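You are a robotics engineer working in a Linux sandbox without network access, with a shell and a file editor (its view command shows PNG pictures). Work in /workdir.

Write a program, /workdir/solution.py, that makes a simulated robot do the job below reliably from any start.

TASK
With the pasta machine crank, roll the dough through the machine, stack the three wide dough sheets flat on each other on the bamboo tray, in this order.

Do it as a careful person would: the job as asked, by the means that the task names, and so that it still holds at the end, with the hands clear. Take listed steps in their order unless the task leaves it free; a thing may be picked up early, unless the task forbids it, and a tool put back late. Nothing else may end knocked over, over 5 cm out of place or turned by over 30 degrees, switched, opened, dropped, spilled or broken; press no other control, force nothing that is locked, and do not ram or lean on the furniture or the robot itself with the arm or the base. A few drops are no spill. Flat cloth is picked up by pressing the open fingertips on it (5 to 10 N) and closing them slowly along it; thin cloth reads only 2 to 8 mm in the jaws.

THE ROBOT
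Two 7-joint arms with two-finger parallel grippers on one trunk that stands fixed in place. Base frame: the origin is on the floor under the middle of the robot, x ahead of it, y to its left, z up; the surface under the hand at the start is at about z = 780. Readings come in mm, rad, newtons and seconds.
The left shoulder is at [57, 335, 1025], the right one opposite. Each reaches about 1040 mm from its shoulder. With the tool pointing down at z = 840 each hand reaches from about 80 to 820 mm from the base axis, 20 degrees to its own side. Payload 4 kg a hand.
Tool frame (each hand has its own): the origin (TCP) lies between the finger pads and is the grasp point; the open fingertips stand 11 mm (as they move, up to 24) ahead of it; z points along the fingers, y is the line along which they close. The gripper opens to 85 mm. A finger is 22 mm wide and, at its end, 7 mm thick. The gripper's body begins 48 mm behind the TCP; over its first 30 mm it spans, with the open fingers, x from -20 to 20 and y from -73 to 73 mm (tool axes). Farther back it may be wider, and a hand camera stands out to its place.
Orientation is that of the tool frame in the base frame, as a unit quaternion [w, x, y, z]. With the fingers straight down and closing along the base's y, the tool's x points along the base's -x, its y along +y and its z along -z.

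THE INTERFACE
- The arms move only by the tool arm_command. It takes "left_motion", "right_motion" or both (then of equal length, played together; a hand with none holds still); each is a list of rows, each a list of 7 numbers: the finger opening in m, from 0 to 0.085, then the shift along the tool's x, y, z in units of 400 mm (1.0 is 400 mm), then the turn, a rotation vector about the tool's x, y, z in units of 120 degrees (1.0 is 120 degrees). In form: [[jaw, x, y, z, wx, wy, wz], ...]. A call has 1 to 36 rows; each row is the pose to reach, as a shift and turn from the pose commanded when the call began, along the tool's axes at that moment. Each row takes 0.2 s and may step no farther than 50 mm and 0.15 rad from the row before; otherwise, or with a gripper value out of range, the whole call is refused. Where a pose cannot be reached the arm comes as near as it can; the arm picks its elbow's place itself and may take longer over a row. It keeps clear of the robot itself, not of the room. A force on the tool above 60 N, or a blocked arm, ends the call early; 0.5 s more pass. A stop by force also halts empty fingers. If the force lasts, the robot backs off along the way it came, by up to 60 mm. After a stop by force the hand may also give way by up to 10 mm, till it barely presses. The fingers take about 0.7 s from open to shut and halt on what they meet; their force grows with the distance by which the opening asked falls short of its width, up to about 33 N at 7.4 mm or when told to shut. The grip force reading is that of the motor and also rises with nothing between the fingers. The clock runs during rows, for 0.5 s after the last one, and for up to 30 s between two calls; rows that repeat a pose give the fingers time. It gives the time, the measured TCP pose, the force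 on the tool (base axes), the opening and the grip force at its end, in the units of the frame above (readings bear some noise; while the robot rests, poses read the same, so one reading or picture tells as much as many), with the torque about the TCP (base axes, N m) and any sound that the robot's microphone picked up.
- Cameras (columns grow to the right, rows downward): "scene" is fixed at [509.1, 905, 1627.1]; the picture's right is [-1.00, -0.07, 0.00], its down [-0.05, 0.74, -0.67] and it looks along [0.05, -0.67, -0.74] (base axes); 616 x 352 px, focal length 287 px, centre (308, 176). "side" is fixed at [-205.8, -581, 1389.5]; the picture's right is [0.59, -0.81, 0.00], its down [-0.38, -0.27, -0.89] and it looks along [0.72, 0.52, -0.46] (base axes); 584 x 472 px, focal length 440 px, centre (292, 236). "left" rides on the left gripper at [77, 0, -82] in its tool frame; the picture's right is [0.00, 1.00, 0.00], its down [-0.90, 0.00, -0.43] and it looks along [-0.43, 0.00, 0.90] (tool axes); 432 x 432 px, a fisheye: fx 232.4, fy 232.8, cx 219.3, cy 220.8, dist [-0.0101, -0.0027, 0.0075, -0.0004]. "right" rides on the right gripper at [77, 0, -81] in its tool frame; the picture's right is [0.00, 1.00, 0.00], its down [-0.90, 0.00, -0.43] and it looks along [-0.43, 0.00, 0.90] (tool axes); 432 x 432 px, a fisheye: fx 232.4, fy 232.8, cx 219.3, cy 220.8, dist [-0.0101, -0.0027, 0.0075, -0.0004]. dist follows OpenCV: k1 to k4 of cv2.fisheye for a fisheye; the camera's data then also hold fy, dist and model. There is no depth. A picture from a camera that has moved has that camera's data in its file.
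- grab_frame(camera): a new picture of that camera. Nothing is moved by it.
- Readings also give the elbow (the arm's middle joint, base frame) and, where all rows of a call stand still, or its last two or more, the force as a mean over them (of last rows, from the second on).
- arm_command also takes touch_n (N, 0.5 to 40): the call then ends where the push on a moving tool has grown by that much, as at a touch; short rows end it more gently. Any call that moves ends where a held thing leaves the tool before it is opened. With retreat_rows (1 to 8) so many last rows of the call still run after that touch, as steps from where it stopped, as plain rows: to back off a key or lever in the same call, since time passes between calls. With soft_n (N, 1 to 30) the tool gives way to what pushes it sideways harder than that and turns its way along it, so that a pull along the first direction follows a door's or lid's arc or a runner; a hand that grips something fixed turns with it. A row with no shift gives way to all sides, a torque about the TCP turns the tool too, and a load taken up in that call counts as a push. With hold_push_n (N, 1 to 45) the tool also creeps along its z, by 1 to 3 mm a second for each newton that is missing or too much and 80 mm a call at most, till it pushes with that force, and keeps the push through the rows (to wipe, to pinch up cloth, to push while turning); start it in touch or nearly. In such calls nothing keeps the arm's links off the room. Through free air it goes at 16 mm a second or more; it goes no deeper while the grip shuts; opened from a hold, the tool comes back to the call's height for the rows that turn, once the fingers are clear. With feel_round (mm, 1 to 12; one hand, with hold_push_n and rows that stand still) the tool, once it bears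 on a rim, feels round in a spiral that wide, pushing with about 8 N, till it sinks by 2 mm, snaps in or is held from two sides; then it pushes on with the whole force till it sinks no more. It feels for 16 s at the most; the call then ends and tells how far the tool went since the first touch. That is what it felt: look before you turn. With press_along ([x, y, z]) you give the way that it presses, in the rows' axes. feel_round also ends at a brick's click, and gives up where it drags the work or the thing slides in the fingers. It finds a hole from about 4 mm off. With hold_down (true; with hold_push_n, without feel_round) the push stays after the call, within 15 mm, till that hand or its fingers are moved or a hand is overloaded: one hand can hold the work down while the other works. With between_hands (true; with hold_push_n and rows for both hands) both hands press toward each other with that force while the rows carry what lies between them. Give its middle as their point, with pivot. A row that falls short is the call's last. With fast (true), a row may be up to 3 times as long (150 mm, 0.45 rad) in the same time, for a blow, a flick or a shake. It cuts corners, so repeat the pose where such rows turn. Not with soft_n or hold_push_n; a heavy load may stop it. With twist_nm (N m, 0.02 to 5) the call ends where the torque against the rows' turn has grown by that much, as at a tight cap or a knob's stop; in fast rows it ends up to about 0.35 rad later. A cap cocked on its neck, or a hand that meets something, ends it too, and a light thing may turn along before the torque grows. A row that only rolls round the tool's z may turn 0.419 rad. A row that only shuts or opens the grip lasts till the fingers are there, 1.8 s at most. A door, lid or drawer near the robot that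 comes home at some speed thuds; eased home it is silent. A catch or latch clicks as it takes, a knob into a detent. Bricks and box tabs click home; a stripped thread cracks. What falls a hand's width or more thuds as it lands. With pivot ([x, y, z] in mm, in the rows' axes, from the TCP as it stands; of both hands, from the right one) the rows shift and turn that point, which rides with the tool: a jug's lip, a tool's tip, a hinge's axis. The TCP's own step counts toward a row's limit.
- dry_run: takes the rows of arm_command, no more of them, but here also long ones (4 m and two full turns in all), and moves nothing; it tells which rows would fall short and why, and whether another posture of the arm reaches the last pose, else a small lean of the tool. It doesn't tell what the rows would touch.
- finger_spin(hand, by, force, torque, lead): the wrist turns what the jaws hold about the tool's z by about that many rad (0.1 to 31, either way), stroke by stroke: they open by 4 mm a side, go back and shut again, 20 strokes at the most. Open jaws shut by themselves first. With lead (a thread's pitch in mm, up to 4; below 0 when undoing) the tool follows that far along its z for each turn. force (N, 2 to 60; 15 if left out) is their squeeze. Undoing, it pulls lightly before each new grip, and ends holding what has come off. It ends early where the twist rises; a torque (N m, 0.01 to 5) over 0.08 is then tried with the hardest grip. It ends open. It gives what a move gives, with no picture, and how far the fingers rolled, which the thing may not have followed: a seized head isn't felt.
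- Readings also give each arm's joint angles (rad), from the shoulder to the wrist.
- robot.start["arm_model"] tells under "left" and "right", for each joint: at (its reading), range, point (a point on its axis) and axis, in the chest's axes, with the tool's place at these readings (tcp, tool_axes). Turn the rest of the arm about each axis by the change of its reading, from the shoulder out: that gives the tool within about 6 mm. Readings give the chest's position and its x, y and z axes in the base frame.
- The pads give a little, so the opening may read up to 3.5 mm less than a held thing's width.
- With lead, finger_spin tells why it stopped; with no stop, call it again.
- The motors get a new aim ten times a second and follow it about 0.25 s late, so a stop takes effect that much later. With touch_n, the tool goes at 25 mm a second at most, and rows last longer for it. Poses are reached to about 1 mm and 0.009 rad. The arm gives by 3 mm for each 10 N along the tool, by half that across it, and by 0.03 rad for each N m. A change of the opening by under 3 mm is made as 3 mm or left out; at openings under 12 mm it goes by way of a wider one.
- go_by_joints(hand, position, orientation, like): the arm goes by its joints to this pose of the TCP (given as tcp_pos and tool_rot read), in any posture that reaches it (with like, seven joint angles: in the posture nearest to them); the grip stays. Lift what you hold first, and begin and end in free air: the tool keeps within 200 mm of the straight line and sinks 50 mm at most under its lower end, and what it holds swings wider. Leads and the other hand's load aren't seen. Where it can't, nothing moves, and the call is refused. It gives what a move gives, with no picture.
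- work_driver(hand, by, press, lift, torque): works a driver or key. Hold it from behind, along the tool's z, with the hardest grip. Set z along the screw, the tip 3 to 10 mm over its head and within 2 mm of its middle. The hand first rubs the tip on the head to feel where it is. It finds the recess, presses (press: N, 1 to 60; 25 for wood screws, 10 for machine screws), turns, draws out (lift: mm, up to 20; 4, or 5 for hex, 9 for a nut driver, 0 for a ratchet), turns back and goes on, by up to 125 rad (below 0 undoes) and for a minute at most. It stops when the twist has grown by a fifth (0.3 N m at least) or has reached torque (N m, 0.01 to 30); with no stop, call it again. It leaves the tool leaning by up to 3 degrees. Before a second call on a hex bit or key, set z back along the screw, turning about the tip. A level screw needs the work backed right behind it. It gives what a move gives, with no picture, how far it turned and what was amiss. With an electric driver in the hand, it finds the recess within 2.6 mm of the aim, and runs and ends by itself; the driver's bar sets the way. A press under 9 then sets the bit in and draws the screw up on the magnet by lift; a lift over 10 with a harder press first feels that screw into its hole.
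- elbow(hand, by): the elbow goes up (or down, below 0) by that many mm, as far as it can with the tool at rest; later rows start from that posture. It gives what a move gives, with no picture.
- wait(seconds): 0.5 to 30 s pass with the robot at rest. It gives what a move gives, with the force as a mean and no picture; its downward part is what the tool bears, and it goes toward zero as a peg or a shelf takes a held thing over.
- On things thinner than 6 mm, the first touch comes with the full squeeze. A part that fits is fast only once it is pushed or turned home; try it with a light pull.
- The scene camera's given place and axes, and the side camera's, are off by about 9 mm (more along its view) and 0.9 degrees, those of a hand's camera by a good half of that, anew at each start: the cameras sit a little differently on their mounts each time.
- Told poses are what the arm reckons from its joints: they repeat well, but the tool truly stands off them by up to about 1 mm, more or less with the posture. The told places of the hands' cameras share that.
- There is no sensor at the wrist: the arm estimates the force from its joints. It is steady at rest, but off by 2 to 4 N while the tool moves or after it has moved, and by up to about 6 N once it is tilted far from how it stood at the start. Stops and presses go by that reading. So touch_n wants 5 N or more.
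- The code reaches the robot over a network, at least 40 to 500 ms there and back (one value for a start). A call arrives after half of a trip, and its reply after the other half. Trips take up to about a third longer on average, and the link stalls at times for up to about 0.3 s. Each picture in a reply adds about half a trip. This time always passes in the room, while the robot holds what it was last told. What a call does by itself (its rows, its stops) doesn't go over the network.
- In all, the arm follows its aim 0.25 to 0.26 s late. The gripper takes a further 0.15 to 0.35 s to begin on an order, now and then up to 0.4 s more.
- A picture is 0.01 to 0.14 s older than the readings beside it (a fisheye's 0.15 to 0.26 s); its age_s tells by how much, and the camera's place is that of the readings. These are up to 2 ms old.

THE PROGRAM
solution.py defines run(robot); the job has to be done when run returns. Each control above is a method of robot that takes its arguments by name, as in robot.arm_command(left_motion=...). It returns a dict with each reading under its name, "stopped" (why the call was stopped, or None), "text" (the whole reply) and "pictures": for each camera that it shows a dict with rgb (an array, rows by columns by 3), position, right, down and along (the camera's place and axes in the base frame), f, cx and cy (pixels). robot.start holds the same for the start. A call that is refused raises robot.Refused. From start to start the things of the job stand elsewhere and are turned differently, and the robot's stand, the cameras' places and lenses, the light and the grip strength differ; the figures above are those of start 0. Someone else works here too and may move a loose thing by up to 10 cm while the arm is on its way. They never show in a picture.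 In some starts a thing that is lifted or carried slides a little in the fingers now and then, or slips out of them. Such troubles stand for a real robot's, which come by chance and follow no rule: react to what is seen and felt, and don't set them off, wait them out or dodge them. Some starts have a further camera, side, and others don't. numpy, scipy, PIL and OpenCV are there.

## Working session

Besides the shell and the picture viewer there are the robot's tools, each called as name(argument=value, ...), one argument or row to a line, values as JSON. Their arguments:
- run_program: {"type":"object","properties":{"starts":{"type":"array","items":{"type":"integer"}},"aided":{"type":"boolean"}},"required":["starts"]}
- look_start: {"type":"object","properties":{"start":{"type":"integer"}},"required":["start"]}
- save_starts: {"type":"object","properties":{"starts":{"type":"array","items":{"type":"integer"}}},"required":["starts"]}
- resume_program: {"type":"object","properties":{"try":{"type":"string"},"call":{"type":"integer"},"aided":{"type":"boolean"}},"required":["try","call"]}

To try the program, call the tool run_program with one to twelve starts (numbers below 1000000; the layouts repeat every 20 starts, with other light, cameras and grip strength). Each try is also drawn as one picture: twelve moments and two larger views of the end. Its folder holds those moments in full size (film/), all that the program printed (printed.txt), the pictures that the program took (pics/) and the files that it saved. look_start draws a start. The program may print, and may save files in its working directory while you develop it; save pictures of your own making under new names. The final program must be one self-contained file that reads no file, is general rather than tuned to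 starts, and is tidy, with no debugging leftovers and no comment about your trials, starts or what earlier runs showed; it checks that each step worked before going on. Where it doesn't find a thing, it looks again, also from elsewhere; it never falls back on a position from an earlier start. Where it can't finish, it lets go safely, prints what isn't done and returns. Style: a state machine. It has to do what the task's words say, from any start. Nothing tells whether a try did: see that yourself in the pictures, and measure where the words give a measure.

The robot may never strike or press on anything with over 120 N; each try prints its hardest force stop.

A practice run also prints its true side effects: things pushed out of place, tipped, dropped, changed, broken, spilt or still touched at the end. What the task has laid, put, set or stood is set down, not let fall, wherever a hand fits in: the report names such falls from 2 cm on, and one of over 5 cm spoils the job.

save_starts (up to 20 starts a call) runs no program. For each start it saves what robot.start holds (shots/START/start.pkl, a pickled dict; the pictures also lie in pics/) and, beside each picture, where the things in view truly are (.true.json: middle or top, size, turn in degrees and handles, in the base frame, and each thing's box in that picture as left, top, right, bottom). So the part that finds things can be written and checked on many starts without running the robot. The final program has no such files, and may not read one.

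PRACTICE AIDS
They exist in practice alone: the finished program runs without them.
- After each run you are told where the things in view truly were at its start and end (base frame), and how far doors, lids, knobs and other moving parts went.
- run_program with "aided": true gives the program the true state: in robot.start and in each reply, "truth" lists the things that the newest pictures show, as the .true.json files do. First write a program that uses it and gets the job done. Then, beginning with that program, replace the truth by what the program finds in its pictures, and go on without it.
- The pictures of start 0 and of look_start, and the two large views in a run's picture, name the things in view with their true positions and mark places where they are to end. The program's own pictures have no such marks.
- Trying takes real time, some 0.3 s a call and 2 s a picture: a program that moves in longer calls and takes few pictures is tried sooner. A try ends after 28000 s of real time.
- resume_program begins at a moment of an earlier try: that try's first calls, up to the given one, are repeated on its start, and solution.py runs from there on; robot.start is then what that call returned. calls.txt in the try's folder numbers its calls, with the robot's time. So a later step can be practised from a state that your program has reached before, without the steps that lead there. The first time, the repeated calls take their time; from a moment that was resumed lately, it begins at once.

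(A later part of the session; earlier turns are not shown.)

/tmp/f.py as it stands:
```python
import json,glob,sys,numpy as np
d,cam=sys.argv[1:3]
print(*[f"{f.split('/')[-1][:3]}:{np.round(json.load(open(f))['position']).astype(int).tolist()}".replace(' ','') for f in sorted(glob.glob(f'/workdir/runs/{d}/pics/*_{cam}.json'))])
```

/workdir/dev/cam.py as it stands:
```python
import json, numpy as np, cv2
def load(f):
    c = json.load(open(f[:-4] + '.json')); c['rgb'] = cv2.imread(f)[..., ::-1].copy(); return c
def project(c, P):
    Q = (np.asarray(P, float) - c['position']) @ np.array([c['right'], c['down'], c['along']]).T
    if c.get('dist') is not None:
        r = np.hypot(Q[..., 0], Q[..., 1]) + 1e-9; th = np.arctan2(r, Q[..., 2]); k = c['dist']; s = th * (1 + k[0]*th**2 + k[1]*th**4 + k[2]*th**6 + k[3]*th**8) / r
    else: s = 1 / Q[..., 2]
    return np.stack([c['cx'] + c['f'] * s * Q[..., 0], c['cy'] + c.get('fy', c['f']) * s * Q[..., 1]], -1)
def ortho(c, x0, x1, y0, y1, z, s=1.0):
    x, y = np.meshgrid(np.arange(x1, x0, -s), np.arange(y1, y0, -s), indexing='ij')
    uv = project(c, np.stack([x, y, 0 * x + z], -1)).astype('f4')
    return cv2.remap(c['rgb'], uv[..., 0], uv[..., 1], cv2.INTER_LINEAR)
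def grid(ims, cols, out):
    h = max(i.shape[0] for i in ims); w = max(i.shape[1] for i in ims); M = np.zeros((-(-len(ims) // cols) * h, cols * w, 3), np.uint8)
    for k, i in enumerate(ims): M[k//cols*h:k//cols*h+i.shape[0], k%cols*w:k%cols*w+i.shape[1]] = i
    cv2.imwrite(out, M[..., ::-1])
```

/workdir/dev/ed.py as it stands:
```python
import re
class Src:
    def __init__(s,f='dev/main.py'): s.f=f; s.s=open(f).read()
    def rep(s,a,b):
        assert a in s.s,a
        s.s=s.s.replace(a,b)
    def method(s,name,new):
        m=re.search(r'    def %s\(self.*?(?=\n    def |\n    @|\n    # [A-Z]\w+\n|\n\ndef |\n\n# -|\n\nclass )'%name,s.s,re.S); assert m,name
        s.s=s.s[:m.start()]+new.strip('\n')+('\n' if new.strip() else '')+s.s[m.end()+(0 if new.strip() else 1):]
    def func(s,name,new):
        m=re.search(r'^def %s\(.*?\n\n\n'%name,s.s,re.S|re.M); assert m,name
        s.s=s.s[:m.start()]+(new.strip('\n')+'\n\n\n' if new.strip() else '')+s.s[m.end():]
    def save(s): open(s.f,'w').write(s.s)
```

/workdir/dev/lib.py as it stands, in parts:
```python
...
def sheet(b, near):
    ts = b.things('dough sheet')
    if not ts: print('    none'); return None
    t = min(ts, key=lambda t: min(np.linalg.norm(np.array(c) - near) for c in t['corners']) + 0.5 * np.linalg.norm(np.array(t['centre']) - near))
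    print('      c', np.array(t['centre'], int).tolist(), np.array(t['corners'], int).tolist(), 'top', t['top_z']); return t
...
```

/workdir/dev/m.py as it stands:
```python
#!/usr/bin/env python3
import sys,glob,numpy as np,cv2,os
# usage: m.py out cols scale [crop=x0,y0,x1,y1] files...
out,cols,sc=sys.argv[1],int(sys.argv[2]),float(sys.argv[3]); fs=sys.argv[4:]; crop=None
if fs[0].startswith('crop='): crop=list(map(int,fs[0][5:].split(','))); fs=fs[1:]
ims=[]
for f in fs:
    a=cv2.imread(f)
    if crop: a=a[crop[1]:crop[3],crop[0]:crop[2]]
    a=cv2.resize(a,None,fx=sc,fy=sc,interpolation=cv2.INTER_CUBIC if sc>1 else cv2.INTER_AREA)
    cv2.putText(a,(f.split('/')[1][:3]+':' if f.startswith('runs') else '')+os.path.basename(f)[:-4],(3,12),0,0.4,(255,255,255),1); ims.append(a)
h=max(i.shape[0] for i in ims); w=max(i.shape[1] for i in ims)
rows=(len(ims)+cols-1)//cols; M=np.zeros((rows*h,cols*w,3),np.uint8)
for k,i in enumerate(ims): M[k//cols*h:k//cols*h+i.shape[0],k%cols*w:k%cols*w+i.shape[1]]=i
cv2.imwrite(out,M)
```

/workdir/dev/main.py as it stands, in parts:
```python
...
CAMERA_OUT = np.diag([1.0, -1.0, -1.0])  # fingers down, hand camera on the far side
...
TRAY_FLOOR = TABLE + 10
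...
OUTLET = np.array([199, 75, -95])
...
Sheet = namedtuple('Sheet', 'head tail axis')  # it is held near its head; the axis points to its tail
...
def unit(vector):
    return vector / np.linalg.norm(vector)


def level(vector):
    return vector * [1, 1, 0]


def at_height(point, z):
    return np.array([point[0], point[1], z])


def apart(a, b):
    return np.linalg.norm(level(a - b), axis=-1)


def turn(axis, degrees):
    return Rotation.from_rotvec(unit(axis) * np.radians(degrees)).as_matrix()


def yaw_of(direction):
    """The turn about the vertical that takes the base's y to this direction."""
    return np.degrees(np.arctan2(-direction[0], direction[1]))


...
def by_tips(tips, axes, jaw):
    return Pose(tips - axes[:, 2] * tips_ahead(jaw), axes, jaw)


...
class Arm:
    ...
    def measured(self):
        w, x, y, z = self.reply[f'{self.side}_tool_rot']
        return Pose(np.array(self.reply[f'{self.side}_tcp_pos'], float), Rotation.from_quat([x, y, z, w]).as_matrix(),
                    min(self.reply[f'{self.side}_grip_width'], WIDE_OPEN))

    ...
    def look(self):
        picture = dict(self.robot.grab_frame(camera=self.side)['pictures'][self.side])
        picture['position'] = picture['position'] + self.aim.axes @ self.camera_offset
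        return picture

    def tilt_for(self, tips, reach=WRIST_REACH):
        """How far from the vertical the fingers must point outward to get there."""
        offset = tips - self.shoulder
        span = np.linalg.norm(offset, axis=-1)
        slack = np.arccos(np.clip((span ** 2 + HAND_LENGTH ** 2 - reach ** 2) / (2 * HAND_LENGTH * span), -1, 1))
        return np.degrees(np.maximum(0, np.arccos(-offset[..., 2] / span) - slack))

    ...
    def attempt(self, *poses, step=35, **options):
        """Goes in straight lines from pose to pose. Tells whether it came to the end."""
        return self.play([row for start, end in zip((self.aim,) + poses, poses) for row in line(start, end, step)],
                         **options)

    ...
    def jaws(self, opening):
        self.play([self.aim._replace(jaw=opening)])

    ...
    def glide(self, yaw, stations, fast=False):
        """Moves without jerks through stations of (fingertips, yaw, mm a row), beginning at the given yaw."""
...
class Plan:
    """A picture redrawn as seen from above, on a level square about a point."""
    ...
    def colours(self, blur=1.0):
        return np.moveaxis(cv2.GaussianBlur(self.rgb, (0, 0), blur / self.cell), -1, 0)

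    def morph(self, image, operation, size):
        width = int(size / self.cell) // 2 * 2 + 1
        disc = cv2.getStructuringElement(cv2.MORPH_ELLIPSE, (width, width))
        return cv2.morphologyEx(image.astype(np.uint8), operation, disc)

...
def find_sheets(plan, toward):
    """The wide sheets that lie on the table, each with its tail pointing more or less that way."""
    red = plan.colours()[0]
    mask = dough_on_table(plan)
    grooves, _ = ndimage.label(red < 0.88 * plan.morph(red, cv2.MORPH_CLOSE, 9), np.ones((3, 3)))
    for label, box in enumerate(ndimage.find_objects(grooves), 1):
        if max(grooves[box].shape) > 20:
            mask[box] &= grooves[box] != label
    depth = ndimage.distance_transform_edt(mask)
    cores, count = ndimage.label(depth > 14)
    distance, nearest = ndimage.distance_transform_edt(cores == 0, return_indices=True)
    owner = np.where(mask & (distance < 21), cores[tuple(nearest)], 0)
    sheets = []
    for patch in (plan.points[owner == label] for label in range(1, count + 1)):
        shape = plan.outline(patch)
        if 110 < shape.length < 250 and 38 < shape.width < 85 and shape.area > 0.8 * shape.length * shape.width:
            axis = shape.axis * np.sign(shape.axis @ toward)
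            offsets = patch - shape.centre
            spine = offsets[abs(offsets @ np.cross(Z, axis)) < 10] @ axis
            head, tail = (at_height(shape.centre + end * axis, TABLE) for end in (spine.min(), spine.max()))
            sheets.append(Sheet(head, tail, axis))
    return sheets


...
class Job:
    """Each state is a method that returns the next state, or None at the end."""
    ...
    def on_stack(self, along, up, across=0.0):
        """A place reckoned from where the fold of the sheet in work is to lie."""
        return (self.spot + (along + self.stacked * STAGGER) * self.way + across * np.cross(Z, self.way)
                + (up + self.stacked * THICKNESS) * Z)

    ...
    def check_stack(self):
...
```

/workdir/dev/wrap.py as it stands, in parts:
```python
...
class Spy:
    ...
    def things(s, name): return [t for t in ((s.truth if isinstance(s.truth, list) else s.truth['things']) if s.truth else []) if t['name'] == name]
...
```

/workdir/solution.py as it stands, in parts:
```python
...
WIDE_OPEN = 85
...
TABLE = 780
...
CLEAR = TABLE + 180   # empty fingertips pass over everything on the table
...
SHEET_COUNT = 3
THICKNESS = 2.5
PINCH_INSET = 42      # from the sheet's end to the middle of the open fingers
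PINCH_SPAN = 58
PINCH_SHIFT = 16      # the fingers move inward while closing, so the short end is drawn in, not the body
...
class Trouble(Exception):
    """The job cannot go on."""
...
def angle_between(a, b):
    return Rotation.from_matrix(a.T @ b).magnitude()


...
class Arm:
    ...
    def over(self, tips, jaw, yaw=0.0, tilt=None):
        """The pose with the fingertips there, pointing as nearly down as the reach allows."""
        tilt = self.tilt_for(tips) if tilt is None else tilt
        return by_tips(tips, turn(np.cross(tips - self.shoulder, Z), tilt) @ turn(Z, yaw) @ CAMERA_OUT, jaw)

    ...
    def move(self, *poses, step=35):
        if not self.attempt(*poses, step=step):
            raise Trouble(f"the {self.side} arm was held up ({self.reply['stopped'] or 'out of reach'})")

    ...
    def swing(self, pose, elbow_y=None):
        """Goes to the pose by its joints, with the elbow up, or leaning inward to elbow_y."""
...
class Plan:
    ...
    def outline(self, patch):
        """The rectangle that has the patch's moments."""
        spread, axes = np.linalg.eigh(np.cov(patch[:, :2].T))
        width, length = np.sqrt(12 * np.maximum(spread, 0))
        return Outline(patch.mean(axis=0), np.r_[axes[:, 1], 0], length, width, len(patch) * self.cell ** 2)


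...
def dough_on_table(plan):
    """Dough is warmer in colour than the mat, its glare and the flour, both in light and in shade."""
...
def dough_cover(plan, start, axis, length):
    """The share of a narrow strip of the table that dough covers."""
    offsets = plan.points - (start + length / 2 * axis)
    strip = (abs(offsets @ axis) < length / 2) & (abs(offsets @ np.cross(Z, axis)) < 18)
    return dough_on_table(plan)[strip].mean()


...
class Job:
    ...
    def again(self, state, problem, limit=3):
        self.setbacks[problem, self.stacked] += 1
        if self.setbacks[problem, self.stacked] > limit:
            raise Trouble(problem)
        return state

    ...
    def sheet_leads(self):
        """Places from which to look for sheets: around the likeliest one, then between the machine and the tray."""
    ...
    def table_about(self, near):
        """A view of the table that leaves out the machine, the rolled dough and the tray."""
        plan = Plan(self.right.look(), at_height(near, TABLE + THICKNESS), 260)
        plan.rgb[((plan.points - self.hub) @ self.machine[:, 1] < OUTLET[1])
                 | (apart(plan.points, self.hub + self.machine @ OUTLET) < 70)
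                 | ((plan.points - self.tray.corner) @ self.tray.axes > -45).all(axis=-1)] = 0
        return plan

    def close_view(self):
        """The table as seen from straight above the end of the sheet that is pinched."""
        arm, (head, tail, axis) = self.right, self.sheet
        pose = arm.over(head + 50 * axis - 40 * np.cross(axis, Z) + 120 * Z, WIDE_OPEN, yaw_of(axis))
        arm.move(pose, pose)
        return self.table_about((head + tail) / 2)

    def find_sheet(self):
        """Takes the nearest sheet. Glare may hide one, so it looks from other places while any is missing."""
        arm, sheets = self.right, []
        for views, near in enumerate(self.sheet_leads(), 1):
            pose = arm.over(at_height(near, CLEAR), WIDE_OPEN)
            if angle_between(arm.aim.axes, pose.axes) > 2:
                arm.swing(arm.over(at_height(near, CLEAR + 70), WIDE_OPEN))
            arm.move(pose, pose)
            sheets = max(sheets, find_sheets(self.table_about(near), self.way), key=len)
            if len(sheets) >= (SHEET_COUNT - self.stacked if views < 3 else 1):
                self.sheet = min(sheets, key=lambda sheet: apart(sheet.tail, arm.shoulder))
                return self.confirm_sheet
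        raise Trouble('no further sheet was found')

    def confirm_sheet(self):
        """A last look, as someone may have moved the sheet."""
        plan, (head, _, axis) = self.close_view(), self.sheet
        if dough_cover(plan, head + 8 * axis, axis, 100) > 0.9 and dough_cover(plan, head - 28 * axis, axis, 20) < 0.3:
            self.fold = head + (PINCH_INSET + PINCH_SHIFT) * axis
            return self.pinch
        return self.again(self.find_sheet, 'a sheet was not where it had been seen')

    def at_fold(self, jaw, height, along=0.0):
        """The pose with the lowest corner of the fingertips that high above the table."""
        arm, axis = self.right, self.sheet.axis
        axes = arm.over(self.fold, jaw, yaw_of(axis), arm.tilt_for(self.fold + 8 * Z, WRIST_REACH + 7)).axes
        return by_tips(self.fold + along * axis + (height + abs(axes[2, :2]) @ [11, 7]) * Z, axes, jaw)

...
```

View /tmp/a.png

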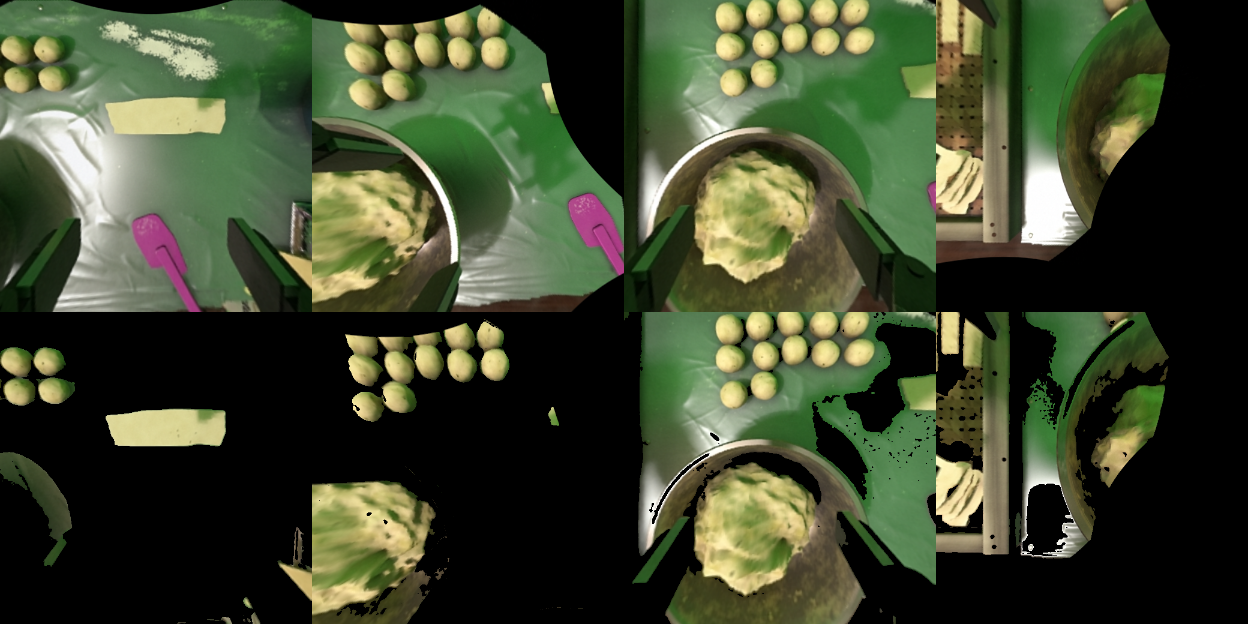

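```bash
cd /workdir; python3 /tmp/f.py 032_start83 left; python3 /tmp/f.py 032_start62 right; python3 /tmp/f.py 032_start65 right; F=$(ls runs/032_start83/pics/*_left.png | tail -9 | head -8); python3 dev/m.py /tmp/a.png 4 2.2 crop=140,60,290,230 $F
```

```text
000:[354,160,1205] 097:[646,499,1122] 110:[646,499,1122] 112:[573,706,1057] 122:[573,706,1058] 124:[573,706,1058] 131:[650,421,1012] 142:[650,421,1012] 145:[572,705,1058] 154:[572,705,1058] 156:[572,705,1058] 163:[657,431,1015] 174:[658,431,1015] 176:[572,706,1059] 186:[572,705,1058] 188:[572,705,1058] 193:[572,705,1058] 195:[572,705,1058] 201:[572,705,1058] 203:[572,705,1058] 208:[572,705,1058] 211:[572,705,1058] 218:[664,442,1017]
000:[378,-298,1170] 001:[378,-298,1170] 005:[272,-333,1081] 007:[272,-461,1097] 010:[408,-510,1090] 012:[408,-379,1100] 015:[434,-454,1112] 095:[434,-453,1112] 102:[757,-256,1052] 104:[711,-331,992] 135:[751,-289,1048] 137:[778,-324,988] 167:[814,-246,1049] 169:[840,-315,989]
000:[369,-310,1191] 001:[369,-310,1191] 005:[258,-441,1081] 007:[258,-570,1096] 010:[394,-618,1090] 012:[394,-487,1099] 015:[435,-551,1111] 094:[435,-554,1111] 101:[757,-358,1052] 103:[710,-445,992] 134:[754,-354,1047] 136:[780,-434,987] 166:[817,-350,1051] 168:[702,-204,989] 170:[776,-128,1049] 172:[768,-42,1056] 174:[825,-202,1058] 176:[838,-408,992] 178:[862,-337,1063] 180:[837,-425,993] 212:[838,-425,993]
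```

View /tmp/a.png

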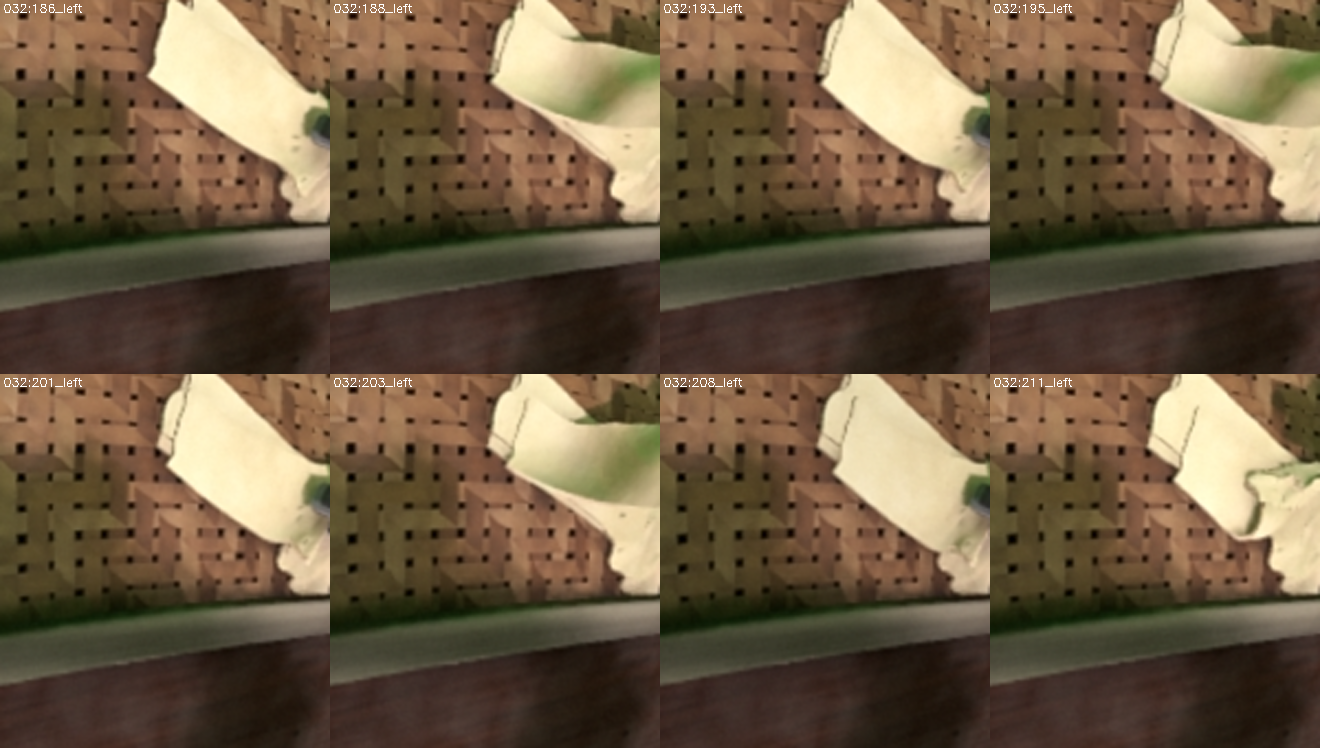

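```bash
cd /workdir && python3 dev/m.py /tmp/a.png 4 2.2 crop=250,20,400,190 runs/032_start83/pics/{186,188,208,211}_left.png
```

```text
(no output)
```

View /tmp/a.png

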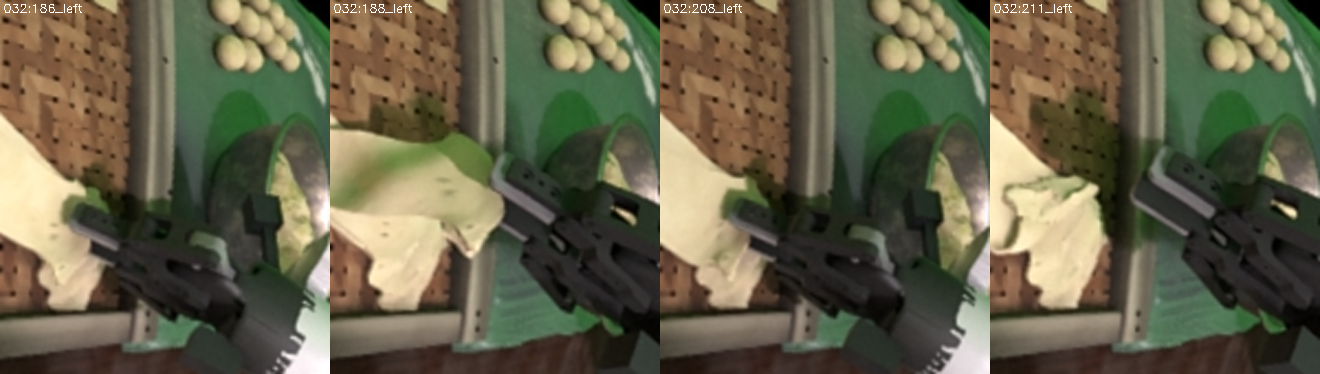

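```bash
cd /workdir; sed -n 136,165p runs/032_start83/calls.txt | tr '\n' ';'; ls dev; cat dev/e20.py | head -80
```

```text
136 322.3 s grab_frame;137 324.1 s arm_command;138 325.3 s arm_command;139 327.1 s arm_command;140 330.9 s arm_command;141 332.1 s arm_command;142 332.4 s grab_frame;143 335.0 s arm_command;144 335.3 s grab_frame;145 337.7 s arm_command;146 339.1 s arm_command;147 340.7 s arm_command;148 343.9 s arm_command;149 350.2 s arm_command;150 354.2 s arm_command;151 355.6 s arm_command;152 355.9 s grab_frame;153 359.2 s arm_command;154 359.6 s grab_frame;155 362.9 s arm_command;156 364.9 s arm_command;157 366.5 s arm_command;158 368.2 s arm_command;159 368.5 s grab_frame;160 371.9 s arm_command;161 372.1 s grab_frame;162 375.6 s arm_command;163 377.6 s arm_command;164 379.2 s arm_command;165 380.6 s arm_command;a.png
b.png
c.png
cam.py
d.png
e1.py
e10.py
e11.py
e12.py
e13.py
e14.py
e15.py
e16.py
e17.py
e18.py
e19.py
e2.py
e20.py
e21.py
e3.py
e4.py
e5.py
e6.py
e7.py
e8.py
e9.py
ed.py
ends.py
fin.py
k1.py
l.sh
lib.py
m.py
m_right.png
m_scene.png
main.py
mont.py
mont2.py
p.sh
skip.py
summ.py
t_handle.py
tail.py
v.py
wrap.py
z.py

def run(robot):
    try: run_(robot)
    except Exception: print(traceback.format_exc()[-600:])
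    print(' ' * 2500)
def run_(robot):
    global PINCH_SPAN, PINCH_INSET, PINCH_SHIFT
    robot = Spy(robot); j = Job(robot); a = j.right; Arm.jaws = _jaws; T0 = time.time()
    n = int(robot.start['left_tcp_pos'][1]) % 4
    V = [(58, 42, 16, 11), (46, 36, 11, 6), (58, 42, 16, 8), (46, 36, 11, 3.5)]
    plan = [V[(n + k) % 4] for k in range(5)] + [(58, 42, 16, 3.5)]
    xs = sorted(t['centre'][0] for t in robot.things('dough sheet')); a.swing(a.over(np.array([600, -330, 1000.]), 85))
    wg = lambda: f'{a.measured.jaw}/{a.squeeze}'
    for sgn in (1, -1):
        for i in range(3):
            S = lambda: min(robot.things('dough sheet'), key=lambda t: abs(t['centre'][0] - xs[i]))
            depth = lambda: f"d{S()['top_z'] - a.tips[2]:.0f}"
            c = np.array(S()['corners']); c = c[np.argsort(sgn * c[:, 1])]; ax = sgn * Y
            head = at_height(c[:2].mean(0) - 5 * ax, 780); j.sheet = Sheet(head, head + 190 * ax, ax); j.fold = None
            globals()['yaw_of'] = lambda d: 0.0
            PINCH_SPAN, PINCH_INSET, PINCH_SHIFT, h = plan.pop(0)
            j.pinch(); print(f'\n{PINCH_SPAN}h{h} {wg()} {depth()}', end=' ')
            p = a.aim; a.play([p._replace(jaw=12)] * 3 + [Pose(p.tcp + (h - 3.5) * Z, p.axes, 12)])
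            a.jaws(0); print(wg(), depth(), end=' ')
            peel = [(j.fold + k * ax + z * Z, 0, 25) for k, z in PEEL[1:3]]
            ok = a.glide(0, peel); print('|', wg(), depth(), end=' ')
            a.move(a.over(j.fold + (h + 4) * Z, 0), step=20)
            a.jaws(24); a.move(a.over(j.fold + 55 * Z, 24), step=15); print(f'w{time.time()-T0:.0f}', end=' ')
            if S()['top_z'] > 822: print('STUCK', depth()); return
            if time.time() - T0 > 1100: return
```

```bash
cd /workdir && cat > dev/t_sheets.py <<'E'
import sys,glob,json,os,re; sys.path.insert(0,'dev')
from cam import load, grid
from main import *
DY=lambda n:{3:50,7:50,8:50,10:50,9:100,5:-100,18:-100}.get(n%20,0)
def views(pat='runs/0[2-9][0-9]_*'):
    for d in sorted(glob.glob(pat)):
        if int(d[5:8]) in (20,21,22,27,28,30) or 'start' not in d: continue
        n=int(re.search(r'start(\d+)',d).group(1))
        for f in sorted(glob.glob(d+'/pics/*_right.png')):
            j=json.load(open(f[:-4]+'.json'))
            if j['position'][0]>560 and j['along'][0]<0.3 and j['position'][2]<1080: yield f,n
def plan_of(f,n):
    c=load(f); c={k:(np.array(v) if isinstance(v,list) else v) for k,v in c.items()}
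    hub=np.array([339,-507+DY(n),880.]); M=turn(Z,-3)
    high=c['position'][2]>1020
    plan=Plan(c,at_height(c['position']+([-77,0,0] if high else [-35,45,0]),782.5),260)
    plan.rgb[((plan.points - hub) @ M[:, 1] < OUTLET[1]) | (apart(plan.points, hub + M @ OUTLET) < 70)]=0
    return plan,high
if __name__=='__main__':
    last=None
    for f,n in views(*sys.argv[1:]):
        plan,high=plan_of(f,n)
        if last!=f[:17]: print('\n'+f.split('/')[1],end=' '); last=f[:17]
        print(f[-13:-10]+':^'[int(high)]+','.join(f'{s.head[0]:.0f}/{apart(s.head,s.tail):.0f}' for s in find_sheets(plan,Y)),end=' ')
E
time python3 dev/t_sheets.py
```

```text
023_start43 105^666/211,737/202,805/199 108:673/173 110^670/171,740/162 112^666/211,737/202,805/199 114:673/174 117^670/171,740/162 119^666/212,737/202,805/198 121:673/174 123^669/170,739/161 126^666/212,737/202,805/199 128:673/171 
024_start43 024^666/211,737/202,805/198 026:667/212,738/204,801/201 058^736/203,805/199 061:737/204,805/200 080^802/204 082:802/203 114^ 117^594/144 119^594/183,576/178 121^ 123^ 126^ 130^ 132:558/123,739/125 135^ 137^587/125 139^581/175 141^ 144^ 146^ 148^686/157 150^ 155^738/145 157^ 159^614/164,754/138 
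024_start46 024^678/208,747/200,815/198 026:677/209,747/203,806/204 044^678/156,746/201,815/198 077^748/201,816/199 079:746/201,813/200 111^814/198 113:813/198 129^810/140 
024_start49 024^670/205,739/195,805/193 026:670/203,738/195,804/193 044^658/131,738/196,805/193 046:708/140,743/197,803/193 048^701/137,741/195,804/193 050:694/128,740/197,804/192 090^738/196,804/194 092:739/194,805/192 121^807/194 124:806/191 
024_start58 024^670/207,740/199,808/196 026:670/206,740/198,807/197 044^671/206,746/148,808/196 046^671/207 048:671/208 066^670/161 096^ 098^ 101^602/188 103^ 105^717/197 108^ 110^722/158,726/162 112^ 117^ 119^ 121^601/187 124^ 126^ 128^ 130^493/130,726/161 133^ 137^ 139^ 142^599/185 144^ 
026_start60 023^664/206,734/199,801/197 025:664/206,734/199,799/197 047:649/134,733/198,801/196 066^733/199,801/196 068:733/196,801/195 106^802/195 108:801/194 
026_start63 023^670/206,740/198,806/195 025:670/206,739/197,803/196 049:659/126,737/197,807/195 068^739/197,806/195 070:739/197,806/194 107^807/196 109:806/193 
026_start66 023^672/206,742/198,809/195 025:673/206,742/198,803/195 047:655/126,741/197,808/194 066^742/198,809/195 068:742/198,808/195 105^809/195 107:809/194 
026_start69 023^671/205,740/197,807/194 025:671/203,740/196,803/194 049:661/126,739/195,806/193 068^740/198,807/195 070:740/196,807/193 114^808/194 116:808/192 
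026_start75 023^674/199,740/191,805/190 025:672/197,738/190,803/189 049:804/187 
026_start78 023^671/208,741/201,810/198 025:671/209,741/201,804/201 047:652/124,740/202,809/200 066^741/200,809/199 068:740/200,808/198 105^809/198 107:808/196 136: 138^ 140^600/153 143:605/147 
029_start62 102^438/121,740/164,810/193 109:445/127,670/175,742/195,801/192 138^743/194,809/193 140:548/164,735/172,798/167 142^744/197,810/194 145:740/152,809/191 147^744/195,810/191 149:741/149,810/192 151^741/160,811/192 153^740/151,809/193 155:741/156,809/192 
029_start64 101^666/207,736/198,803/195 103:666/206,736/198,801/195 132^736/199,803/196 134:736/197,803/195 162^803/195 164:803/195 
029_start67 101^667/210,738/202,807/200 103:668/212,740/204,801/203 133^738/203,808/199 135:738/202,807/200 163^806/199 165:805/199 
029_start68 101^672/201,740/192,805/190 103:671/199,738/191,803/190 132^739/192,804/191 134:740/190,805/189 162^807/190 164:808/188 188:809/139 212:621/189 
029_start70 101^663/204,733/197,800/194 103:664/204,733/197,799/195 132^733/198,800/195 134:733/196,800/194 162^800/194 164:800/193 182:811/160 205:802/145 
029_start71 100^668/203,736/195,802/193 102:667/202,735/195,800/192 131^736/195,802/192 133:736/194,801/191 161^803/192 163:803/190 
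031_start80 136^669/206,739/199,806/197 138:669/206,739/199,801/198 170^739/199,806/197 172:738/198,806/197 201^807/195 203:807/195 
032_start61 100^669/201,736/193,801/190 102:668/201,735/192,800/190 135^736/193,801/191 137:737/191,802/189 171^621/147,804/191 173:462/137,690/168 175^699/199,800/140 177:804/188 179^806/189 181:805/188 
032_start62 102^676/122,743/164,809/194 104:674/204,742/195,804/193 135^744/195,809/192 137:743/195,809/192 167^808/156 169:810/191 
032_start65 101^607/123,669/215,741/208,811/205 103:671/218,744/210,805/210 134^606/128,741/207,812/206 136:740/209,811/208 166^645/149,809/204 168: 170^ 172^694/225 174^806/183 176:652/122,807/205 178^805/205 180:808/207 212:810/155 
032_start68 101^672/201,739/193,804/190 103:671/199,738/191,801/189 134^739/194,805/192 136:740/191,805/189 166^806/190 168:808/188 
032_start70 101^663/206,733/198,799/196 103:664/204,733/197,799/195 133^732/197,799/195 135:733/196,800/193 165^800/194 167:800/192 
032_start83 101^670/205,739/198,805/196 103:670/208,739/200,803/199 134^739/198,805/196 136:739/200,805/197 166^806/195 168:806/196 
032_start89 100^673/206,743/198,810/197 102:672/205,741/198,804/197 133^742/198,810/198 135:741/196,808/195 165^810/196 167:808/193 
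032_start95 101^601/130,671/207,741/199,808/197 103:671/208,741/199,802/198 140^741/199,808/197 142:741/199,808/196 171^629/128,808/197 173: 175^ 178^ 
real	0m17.619s
user	0m15.150s
sys	0m1.695s
```

```bash
cd /workdir && cat > /tmp/t12.py <<'E'
import sys; sys.path.insert(0,'dev')
from t_sheets import *
import main,inspect
src=inspect.getsource(main.find_sheets).replace("for patch in (plan.points[owner == label] for label in range(1, count + 1)):","for label in range(1,count+1):\n        inside=owner==label; patch=plan.points[inside]")
src=src.replace("sheets.append(Sheet(head, tail, axis))","sheets.append((Sheet(head, tail, axis),inside))")
exec(src)
R=[]
for f,n in views():
    plan,high=plan_of(f,n)
    r,g,b=plan.colours()
    step=np.max([plan.morph(c,cv2.MORPH_GRADIENT,7) for c in (r,g,b)],axis=0)
    for s,m in find_sheets(plan,Y):
        mid=(s.head+s.tail)/2; true=abs(mid[1]+280-DY(n))<50 and 650<mid[0]<830 and abs(s.axis[0])<0.3
        rim=plan.morph(m,cv2.MORPH_GRADIENT,3)>0
        R.append((true,np.median(g[m]),np.percentile(r[m],80),(step[rim]>25).mean(),(step[plan.morph(m,cv2.MORPH_ERODE,13)>0]<14).mean(),apart(s.head,s.tail),f[5:16]+f[-13:-10]))
for t in (True,False):
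    A=np.array([r[1:6] for r in R if r[0]==t]); print(t,len(A)); print(np.percentile(A,[0,2,10,50,90,100],axis=0).round(2).T)
print([(r[-1],)+tuple(np.round(r[1:6],2).tolist()) for r in R if (not r[0] and r[2]>110 ) or (r[0] and (r[3]<0.75 or r[4]<0.5))])
E
python3 /tmp/t12.py
```

```text
True 364
[[173.24 184.79 196.52 218.63 254.18 254.72]
 [133.66 187.82 200.25 220.39 254.43 254.92]
 [  0.71   0.75   0.97   1.     1.     1.  ]
 [  0.64   0.81   0.89   0.96   0.98   0.99]
 [122.1  145.35 184.17 196.03 206.07 217.89]]
False 40
[[6.9290e+01 6.9320e+01 7.1000e+01 8.1510e+01 2.1084e+02 2.3502e+02]
 [5.1330e+01 5.2510e+01 6.3070e+01 8.7710e+01 2.3110e+02 2.5355e+02]
 [1.4000e-01 1.4000e-01 2.3000e-01 5.3000e-01 9.7000e-01 9.8000e-01]
 [1.9000e-01 4.0000e-01 5.4000e-01 8.6000e-01 1.0000e+00 1.0000e+00]
 [1.2149e+02 1.2211e+02 1.2429e+02 1.4427e+02 1.8802e+02 2.2541e+02]]
[('024_start43119', 82.27, 148.1, 0.89, 0.54, 183.33), ('024_start43148', 89.26, 113.48, 0.94, 0.46, 156.97), ('024_start49044', 220.95, 241.54, 0.95, 0.63, 131.48), ('024_start49046', 205.92, 224.99, 0.98, 0.66, 140.21), ('024_start49048', 235.02, 253.55, 0.98, 0.74, 136.55), ('024_start49050', 226.54, 242.93, 0.95, 0.75, 128.38), ('024_start58105', 166.09, 185.23, 0.86, 0.47, 197.21), ('024_start58110', 80.79, 114.14, 0.9, 0.52, 158.47), ('026_start60047', 198.94, 219.21, 0.73, 0.81, 133.88), ('026_start66047', 229.05, 231.05, 0.88, 0.88, 125.89), ('026_start78047', 193.76, 187.85, 0.86, 0.87, 124.39), ('026_start78140', 202.83, 207.73, 0.98, 0.6, 153.38), ('026_start78143', 208.73, 207.47, 0.97, 0.65, 146.84), ('029_start62109', 254.21, 254.54, 0.71, 0.94, 175.08), ('029_start62140', 209.71, 231.59, 0.97, 0.19, 164.09), ('029_start62145', 254.17, 254.52, 0.73, 0.89, 152.24), ('029_start62149', 254.18, 254.49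, 0.71, 0.97, 149.07), ('029_start62149', 254.2, 254.51, 0.74, 0.93, 191.87), ('029_start62153', 254.25, 254.63, 0.74, 0.93, 151.09), ('032_start62104', 254.26, 254.17, 0.72, 0.94, 203.6), ('032_start62137', 254.21, 250.09, 0.73, 0.93, 194.94), ('032_start65172', 87.09, 110.69, 0.53, 0.55, 225.41)]
```

```bash
cd /workdir; python3 - <<'E'
import sys; sys.path.insert(0,'dev')
from ed import Src
s=Src()
s.func('find_sheets','''
def looks_like_sheet(plan, inside):
    """A sheet is pale and smooth and has sharp edges, unlike a shadow, a glare or a lump."""
    colours = plan.colours()
    steps = np.max([plan.morph(colour, cv2.MORPH_GRADIENT, 7) for colour in colours], axis=0)
    rim, core = plan.morph(inside, cv2.MORPH_GRADIENT, 3) > 0, plan.morph(inside, cv2.MORPH_ERODE, 13) > 0
    return np.median(colours[1][inside]) > 130 and (steps[rim] > 25).mean() > 0.6 and (steps[core] < 14).mean() > 0.55


def find_sheets(plan, toward):
    """The wide sheets that lie on the table, each with its tail pointing more or less that way."""
    red = plan.colours()[0]
    mask = dough_on_table(plan)
    grooves, _ = ndimage.label(red < 0.88 * plan.morph(red, cv2.MORPH_CLOSE, 9), np.ones((3, 3)))
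    for label, box in enumerate(ndimage.find_objects(grooves), 1):
        if max(grooves[box].shape) > 20:
            mask[box] &= grooves[box] != label
    depth = ndimage.distance_transform_edt(mask)
    cores, count = ndimage.label(depth > 14)
    distance, nearest = ndimage.distance_transform_edt(cores == 0, return_indices=True)
    owner = np.where(mask & (distance < 21), cores[tuple(nearest)], 0)
    sheets = []
    for inside in (owner == label for label in range(1, count + 1)):
        shape = plan.outline(plan.points[inside])
        if (110 < shape.length < 250 and 38 < shape.width < 85 and shape.area > 0.8 * shape.length * shape.width
                and looks_like_sheet(plan, inside)):
            axis = shape.axis * np.sign(shape.axis @ toward)
            offsets = plan.points[inside] - shape.centre
            spine = offsets[abs(offsets @ np.cross(Z, axis)) < 10] @ axis
            head, tail = (at_height(shape.centre + end * axis, TABLE) for end in (spine.min(), spine.max()))
            sheets.append(Sheet(head, tail, axis))
    return sheets


def length_of(*sheets):
    return sum(apart(sheet.head, sheet.tail) for sheet in sheets)
''')
s.method('find_sheet','''
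    def find_sheet(self):
        """Takes the nearest sheet. Glare may hide part of one, so it looks from other places while any is missing."""
        arm, sheets = self.right, []
        for views, near in enumerate(self.sheet_leads(), 1):
            pose = arm.over(at_height(near, CLEAR), WIDE_OPEN)
            if angle_between(arm.aim.axes, pose.axes) > 2:
                arm.swing(arm.over(at_height(near, CLEAR + 70), WIDE_OPEN))
            arm.move(pose, pose)
            sheets = max(sheets, find_sheets(self.table_about(near), self.way), key=lambda found: length_of(*found))
            whole = sum(length_of(sheet) > WHOLE_LENGTH for sheet in sheets)
            if whole >= SHEET_COUNT - self.stacked or (sheets and views >= 3):
                self.sheet = min(sheets, key=lambda sheet: apart(sheet.tail, arm.shoulder))
                return self.confirm_sheet
        raise Trouble('no further sheet was found')
''')
s.method('confirm_sheet','''
    def confirm_sheet(self):
        """A last look, which may show more of the sheet, or that someone has moved it."""
        plan = self.close_view()
        for seen in find_sheets(plan, self.sheet.axis):
            if apart(seen.head, self.sheet.head) < 25 and length_of(seen) > length_of(self.sheet) + 10:
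                self.sheet = seen
        head, _, axis = self.sheet
        if dough_cover(plan, head + 8 * axis, axis, 100) > 0.9 and dough_cover(plan, head - 28 * axis, axis, 20) < 0.3:
            self.fold = head + (PINCH_INSET + PINCH_SHIFT) * axis
            return self.pinch
        return self.again(self.find_sheet, 'a sheet was not where it had been seen')
''')
s.rep("THICKNESS = 2.5\n","THICKNESS = 2.5\nWHOLE_LENGTH = 178    # a sheet that looks shorter is partly hidden\n")
s.save()
E
python3 dev/t_sheets.py 'runs/0[23][92]_*' | cut -c1-260; tail -25 runs/030*/solution.py
```

```text
029_start62 102^740/164,810/193 109:670/175,742/195,801/192 138^743/194,809/193 140:735/172,798/167 142^744/197,810/194 145:740/152,809/191 147^744/195,810/191 149:741/149,810/192 151^741/160,811/192 153^740/151,809/193 155:741/156,809/192 
029_start64 101^666/207,736/198,803/195 103:666/206,736/198,801/195 132^736/199,803/196 134:736/197,803/195 162^803/195 164:803/195 
029_start67 101^667/210,738/202,807/200 103:668/212,740/204,801/203 133^738/203,808/199 135:738/202,807/200 163^806/199 165:805/199 
029_start68 101^672/201,740/192,805/190 103:671/199,738/191,803/190 132^739/192,804/191 134:740/190,805/189 162^807/190 164:808/188 188:809/139 212: 
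029_start70 101^663/204,733/197,800/194 103:664/204,733/197,799/195 132^733/198,800/195 134:733/196,800/194 162^800/194 164:800/193 182:811/160 205:802/145 
029_start71 100^668/203,736/195,802/193 102:667/202,735/195,800/192 131^736/195,802/192 133:736/194,801/191 161^803/192 163:803/190 
032_start61 100^669/201,736/193,801/190 102:668/201,735/192,800/190 135^736/193,801/191 137:737/191,802/189 171^804/191 173: 175^800/140 177:804/188 179^806/189 181:805/188 
032_start62 102^676/122,743/164,809/194 104:674/204,742/195,804/193 135^744/195,809/192 137:743/195,809/192 167^808/156 169:810/191 
032_start65 101^669/215,741/208,811/205 103:671/218,744/210,805/210 134^741/207,812/206 136:740/209,811/208 166^809/204 168: 170^ 172^ 174^806/183 176:807/205 178^805/205 180:808/207 212:810/155 
032_start68 101^672/201,739/193,804/190 103:671/199,738/191,801/189 134^739/194,805/192 136:740/191,805/189 166^806/190 168:808/188 
032_start70 101^663/206,733/198,799/196 103:664/204,733/197,799/195 133^732/197,799/195 135:733/196,800/193 165^800/194 167:800/192 
032_start83 101^670/205,739/198,805/196 103:670/208,739/200,803/199 134^739/198,805/196 136:739/200,805/197 166^806/195 168:806/196 
032_start89 100^673/206,743/198,810/197 102:672/205,741/198,804/197 133^742/198,810/198 135:741/196,808/195 165^810/196 167:808/193 
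032_start95 101^671/207,741/199,808/197 103:671/208,741/199,802/198 140^741/199,808/197 142:741/199,808/196 171^808/197 173: 175^ 178^ 
def run(robot):
    t = robot.start['text']
    print(robot.start['stopped'], [l for l in t.split('\n') if not l.startswith(('left', 'chest', 'truth'))][:12])
```

```bash
cd /workdir && cat > dev/res.py <<'E'

def resumed(robot, stacked, jaw):
    global Kinematics
    if 'arm_model' not in robot.start:
        import pickle; K = Kinematics; S = pickle.load(open('/workdir/shots/0/start.pkl', 'rb')); Kinematics = lambda start, side: K(S, side)
    j = Job(robot); j.stacked = stacked; j.rolled = True
    j.spot = at_height(j.left.tips - [-70, 250, 190], TRAY_FLOOR); j.way = unit(level(j.spot - j.right.shoulder))
    j.right.aim = j.right.aim._replace(jaw=jaw); j.fold = np.array([804, -270, 780.]); j.tray_view = j.left.look()
    return j
def top(robot, j):
    s = max([k for k in robot.things('dough sheet') if k['centre'][1] > 100], key=lambda k: k['centre'][2])
    return f"top{s['top_z']-790:.0f} {np.sort((np.array(s['corners']) - j.spot) @ j.way).astype(int)}"
def run(robot):
    try: run_(Spy(robot))
    except Exception: print(traceback.format_exc()[-600:])
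    print(' ' * 2500)
E
cat > dev/e22.py <<'E'
def run_(robot):
    j = resumed(robot, 2, 3.0); arm, yaw = j.right, yaw_of(j.way)
    extra, pile = 0.45 * arm.tilt_for(j.spot), 2 * j.stacked + 9
    curve = [(18 - 0.3 * extra, 54), (5 - 0.9 * extra, 42), (1 - extra, 22 + pile), (-1 - 0.45 * extra, 14 + pile), (-2, 9 + pile)]
    arm.glide(yaw, [(j.on_stack(along, up), yaw, 16 if up > 40 else 5) for along, up in curve])
    print(arm.measured.jaw, arm.squeeze, arm.reply['right_wrist_force']); arm.jaws(22); print(arm.reply['right_wrist_force']); j.left.look(); print(top(robot, j))
    arm.move(arm.over(j.on_stack(-14, 45), 22, yaw), step=12); j.left.look(); print(top(robot, j), arm.reply['right_wrist_force'])
E
cat dev/main.py dev/wrap.py dev/res.py dev/e22.py > solution.py
```

```text
(no output)
```

resume_program(
  try="032_start83",
  call=149,
  aided=true,
)

```text
start 83: the program ran to its end; ended at 358 s after 6 calls; force stops 0; side effects: dough sheet is still touched; picture: runs/033_start83/film.png
truly, at the start (base frame, mm): pasta machine crank middle [503.0, -445.0, 871.0], turned to -0.0 degrees (shut 0.0, open 360.0); flattened dough piece middle [532.0, -497.0, 901.0]; dough sheet middle [804.0, -226.0, 782.0]; dough sheet middle [740.0, -236.0, 782.0]; dough sheet middle [676.0, -235.0, 782.0]; bamboo tray middle [727.0, 509.0, 796.0], turned -92.0 degrees; dough lump middle [616.0, 124.0, 827.0]; floury dough bowl middle [608.0, 108.0, 827.0], turned -90.0 degrees; purple spatula middle [522.0, -246.0, 784.0], turned -151.0 degrees; plain roller middle [566.0, -498.0, 880.0], turned to -0.0 degrees (shut 0.0, open 360.0); thickness dial middle [668.0, -486.0, 880.0], turned to 45.0 degrees (shut 0.0, open 270.0)
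truly, at the end (base frame, mm): pasta machine crank middle [503.0, -445.0, 871.0], turned to 720.2 degrees (shut 0.0, open 360.0); flattened dough piece middle [541.0, -412.0, 789.0]; dough sheet middle [582.0, 454.0, 813.0]; dough sheet middle [589.0, 450.0, 795.0]; dough sheet middle [582.0, 445.0, 792.0]; bamboo tray middle [727.0, 509.0, 796.0], turned -92.0 degrees; dough lump middle [616.0, 124.0, 827.0]; rested dough strip middle [847.0, 440.0, 791.0], its own corners [[759.0, 458.0, 790.0], [759.0, 427.0, 791.0], [936.0, 423.0, 791.0], [936.0, 454.0, 791.0]], 100% lying open; rested dough strip middle [849.0, 364.0, 791.0], its own corners [[767.0, 385.0, 791.0], [765.0, 356.0, 791.0], [930.0, 344.0, 790.0], [932.0, 373.0, 791.0]], 100% lying open; floury dough bowl middle [608.0, 108.0, 827.0], turned -90.0 degrees; rested dough strip middle [861.0, 402.0, 791.0], its own corners [[787.0, 418.0, 790.0], [786.0, 392.0, 790.0], [935.0, 386.0, 790.0], [935.0, 412.0, 790.0]], 100% lying open; rolling pin middle [710.0, 785.0, 808.0], turned 0.0 degrees; rested dough strip middle [860.0, 478.0, 791.0], its own corners [[781.0, 496.0, 790.0], [780.0, 469.0, 791.0], [938.0, 460.0, 791.0], [939.0, 487.0, 791.0]], 100% lying open; dough ball middle [797.0, 155.0, 797.0]; steel mixing bowl middle [600.0, 975.0, 842.0], turned -90.0 degrees; dough ball middle [853.0, 161.0, 796.0]
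truly, parts that move: pasta machine crank turns from 0 (shut) to 360 (open) degrees: -0 at the start, -0 to 720.2 on the way, 720.2 at the end; plain roller turns from 0 (shut) to 360 (open) degrees: -0 at the start, -0 to 720.2 on the way, 720.2 at the end; thickness dial turns from 0 (shut) to 270 (open) degrees: 45 at the start, 44.9 to 45 on the way, 45 at the end; right wide noodle roller turns from 0 (shut) to 360 (open) degrees: 0 at the start, 0 to 0 on the way, 0 at the end; left fine noodle roller turns from 0 (shut) to 360 (open) degrees: 0 at the start, 0 to 0 on the way, 0 at the end; right fine noodle roller turns from 0 (shut) to 360 (open) degrees: 0 at the start, 0 to 0 on the way, 0 at the end
```

```bash
cd /workdir; ls -d runs/033*; tr -s ' ' < runs/033*/printed.txt
```

```text
runs/033_start83
3.2 2.8 [-0.5, -2.6, 1.3]
[-0.3, -1.9, 0.6]
top38 [ 6 23 138 159]
top62 [ -1 6 125 144] [-1.1, 0.5, -0.8]
 
```

```bash
cd /workdir; cat > dev/e22.py <<'E'
def run_(robot):
    j = resumed(robot, 2, 3.0); arm, yaw, L = j.right, yaw_of(j.way), j.left
    extra, pile = 0.45 * arm.tilt_for(j.spot), 2 * j.stacked + 5
    curve = [(18 - 0.3 * extra, 54), (5 - 0.9 * extra, 40), (1 - extra, 24 + pile), (-1 - 0.45 * extra, 15 + pile), (-2, 9 + pile)]
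    arm.glide(yaw, [(j.on_stack(along, up), yaw, 16 if up > 38 else 5) for along, up in curve])
    arm.jaws(16); L.look(); print(top(robot, j))
    axes = turn(np.cross(-j.way, Z), 12) @ turn(Z, yaw + 90) @ CAMERA_OUT
    P = lambda along, up: by_tips(j.on_stack(along, up), axes, 20)
    L.move(P(120, 120), P(60, 40)); print(L.attempt(P(32, 14), step=8), L.tips - j.on_stack(32, 14))
    print(L.attempt(P(32, -4), step=2, touch_n=5), L.tips - j.on_stack(32, 0), L.reply['left_wrist_force']); L.look(); arm.look(); print(top(robot, j))
    for along, up in ((-20, 40), (-40, 60), (-60, 80)):
        arm.move(arm.over(j.on_stack(along, up), 16, yaw, 30), step=45); L.look(); print(top(robot, j), arm.reply['right_wrist_force'])
    L.move(P(32, 50), step=12); j.stacked = 2; j.check_stack(); print(top(robot, j))
E
cat dev/main.py dev/wrap.py dev/res.py dev/e22.py > solution.py
```

```text
(no output)
```

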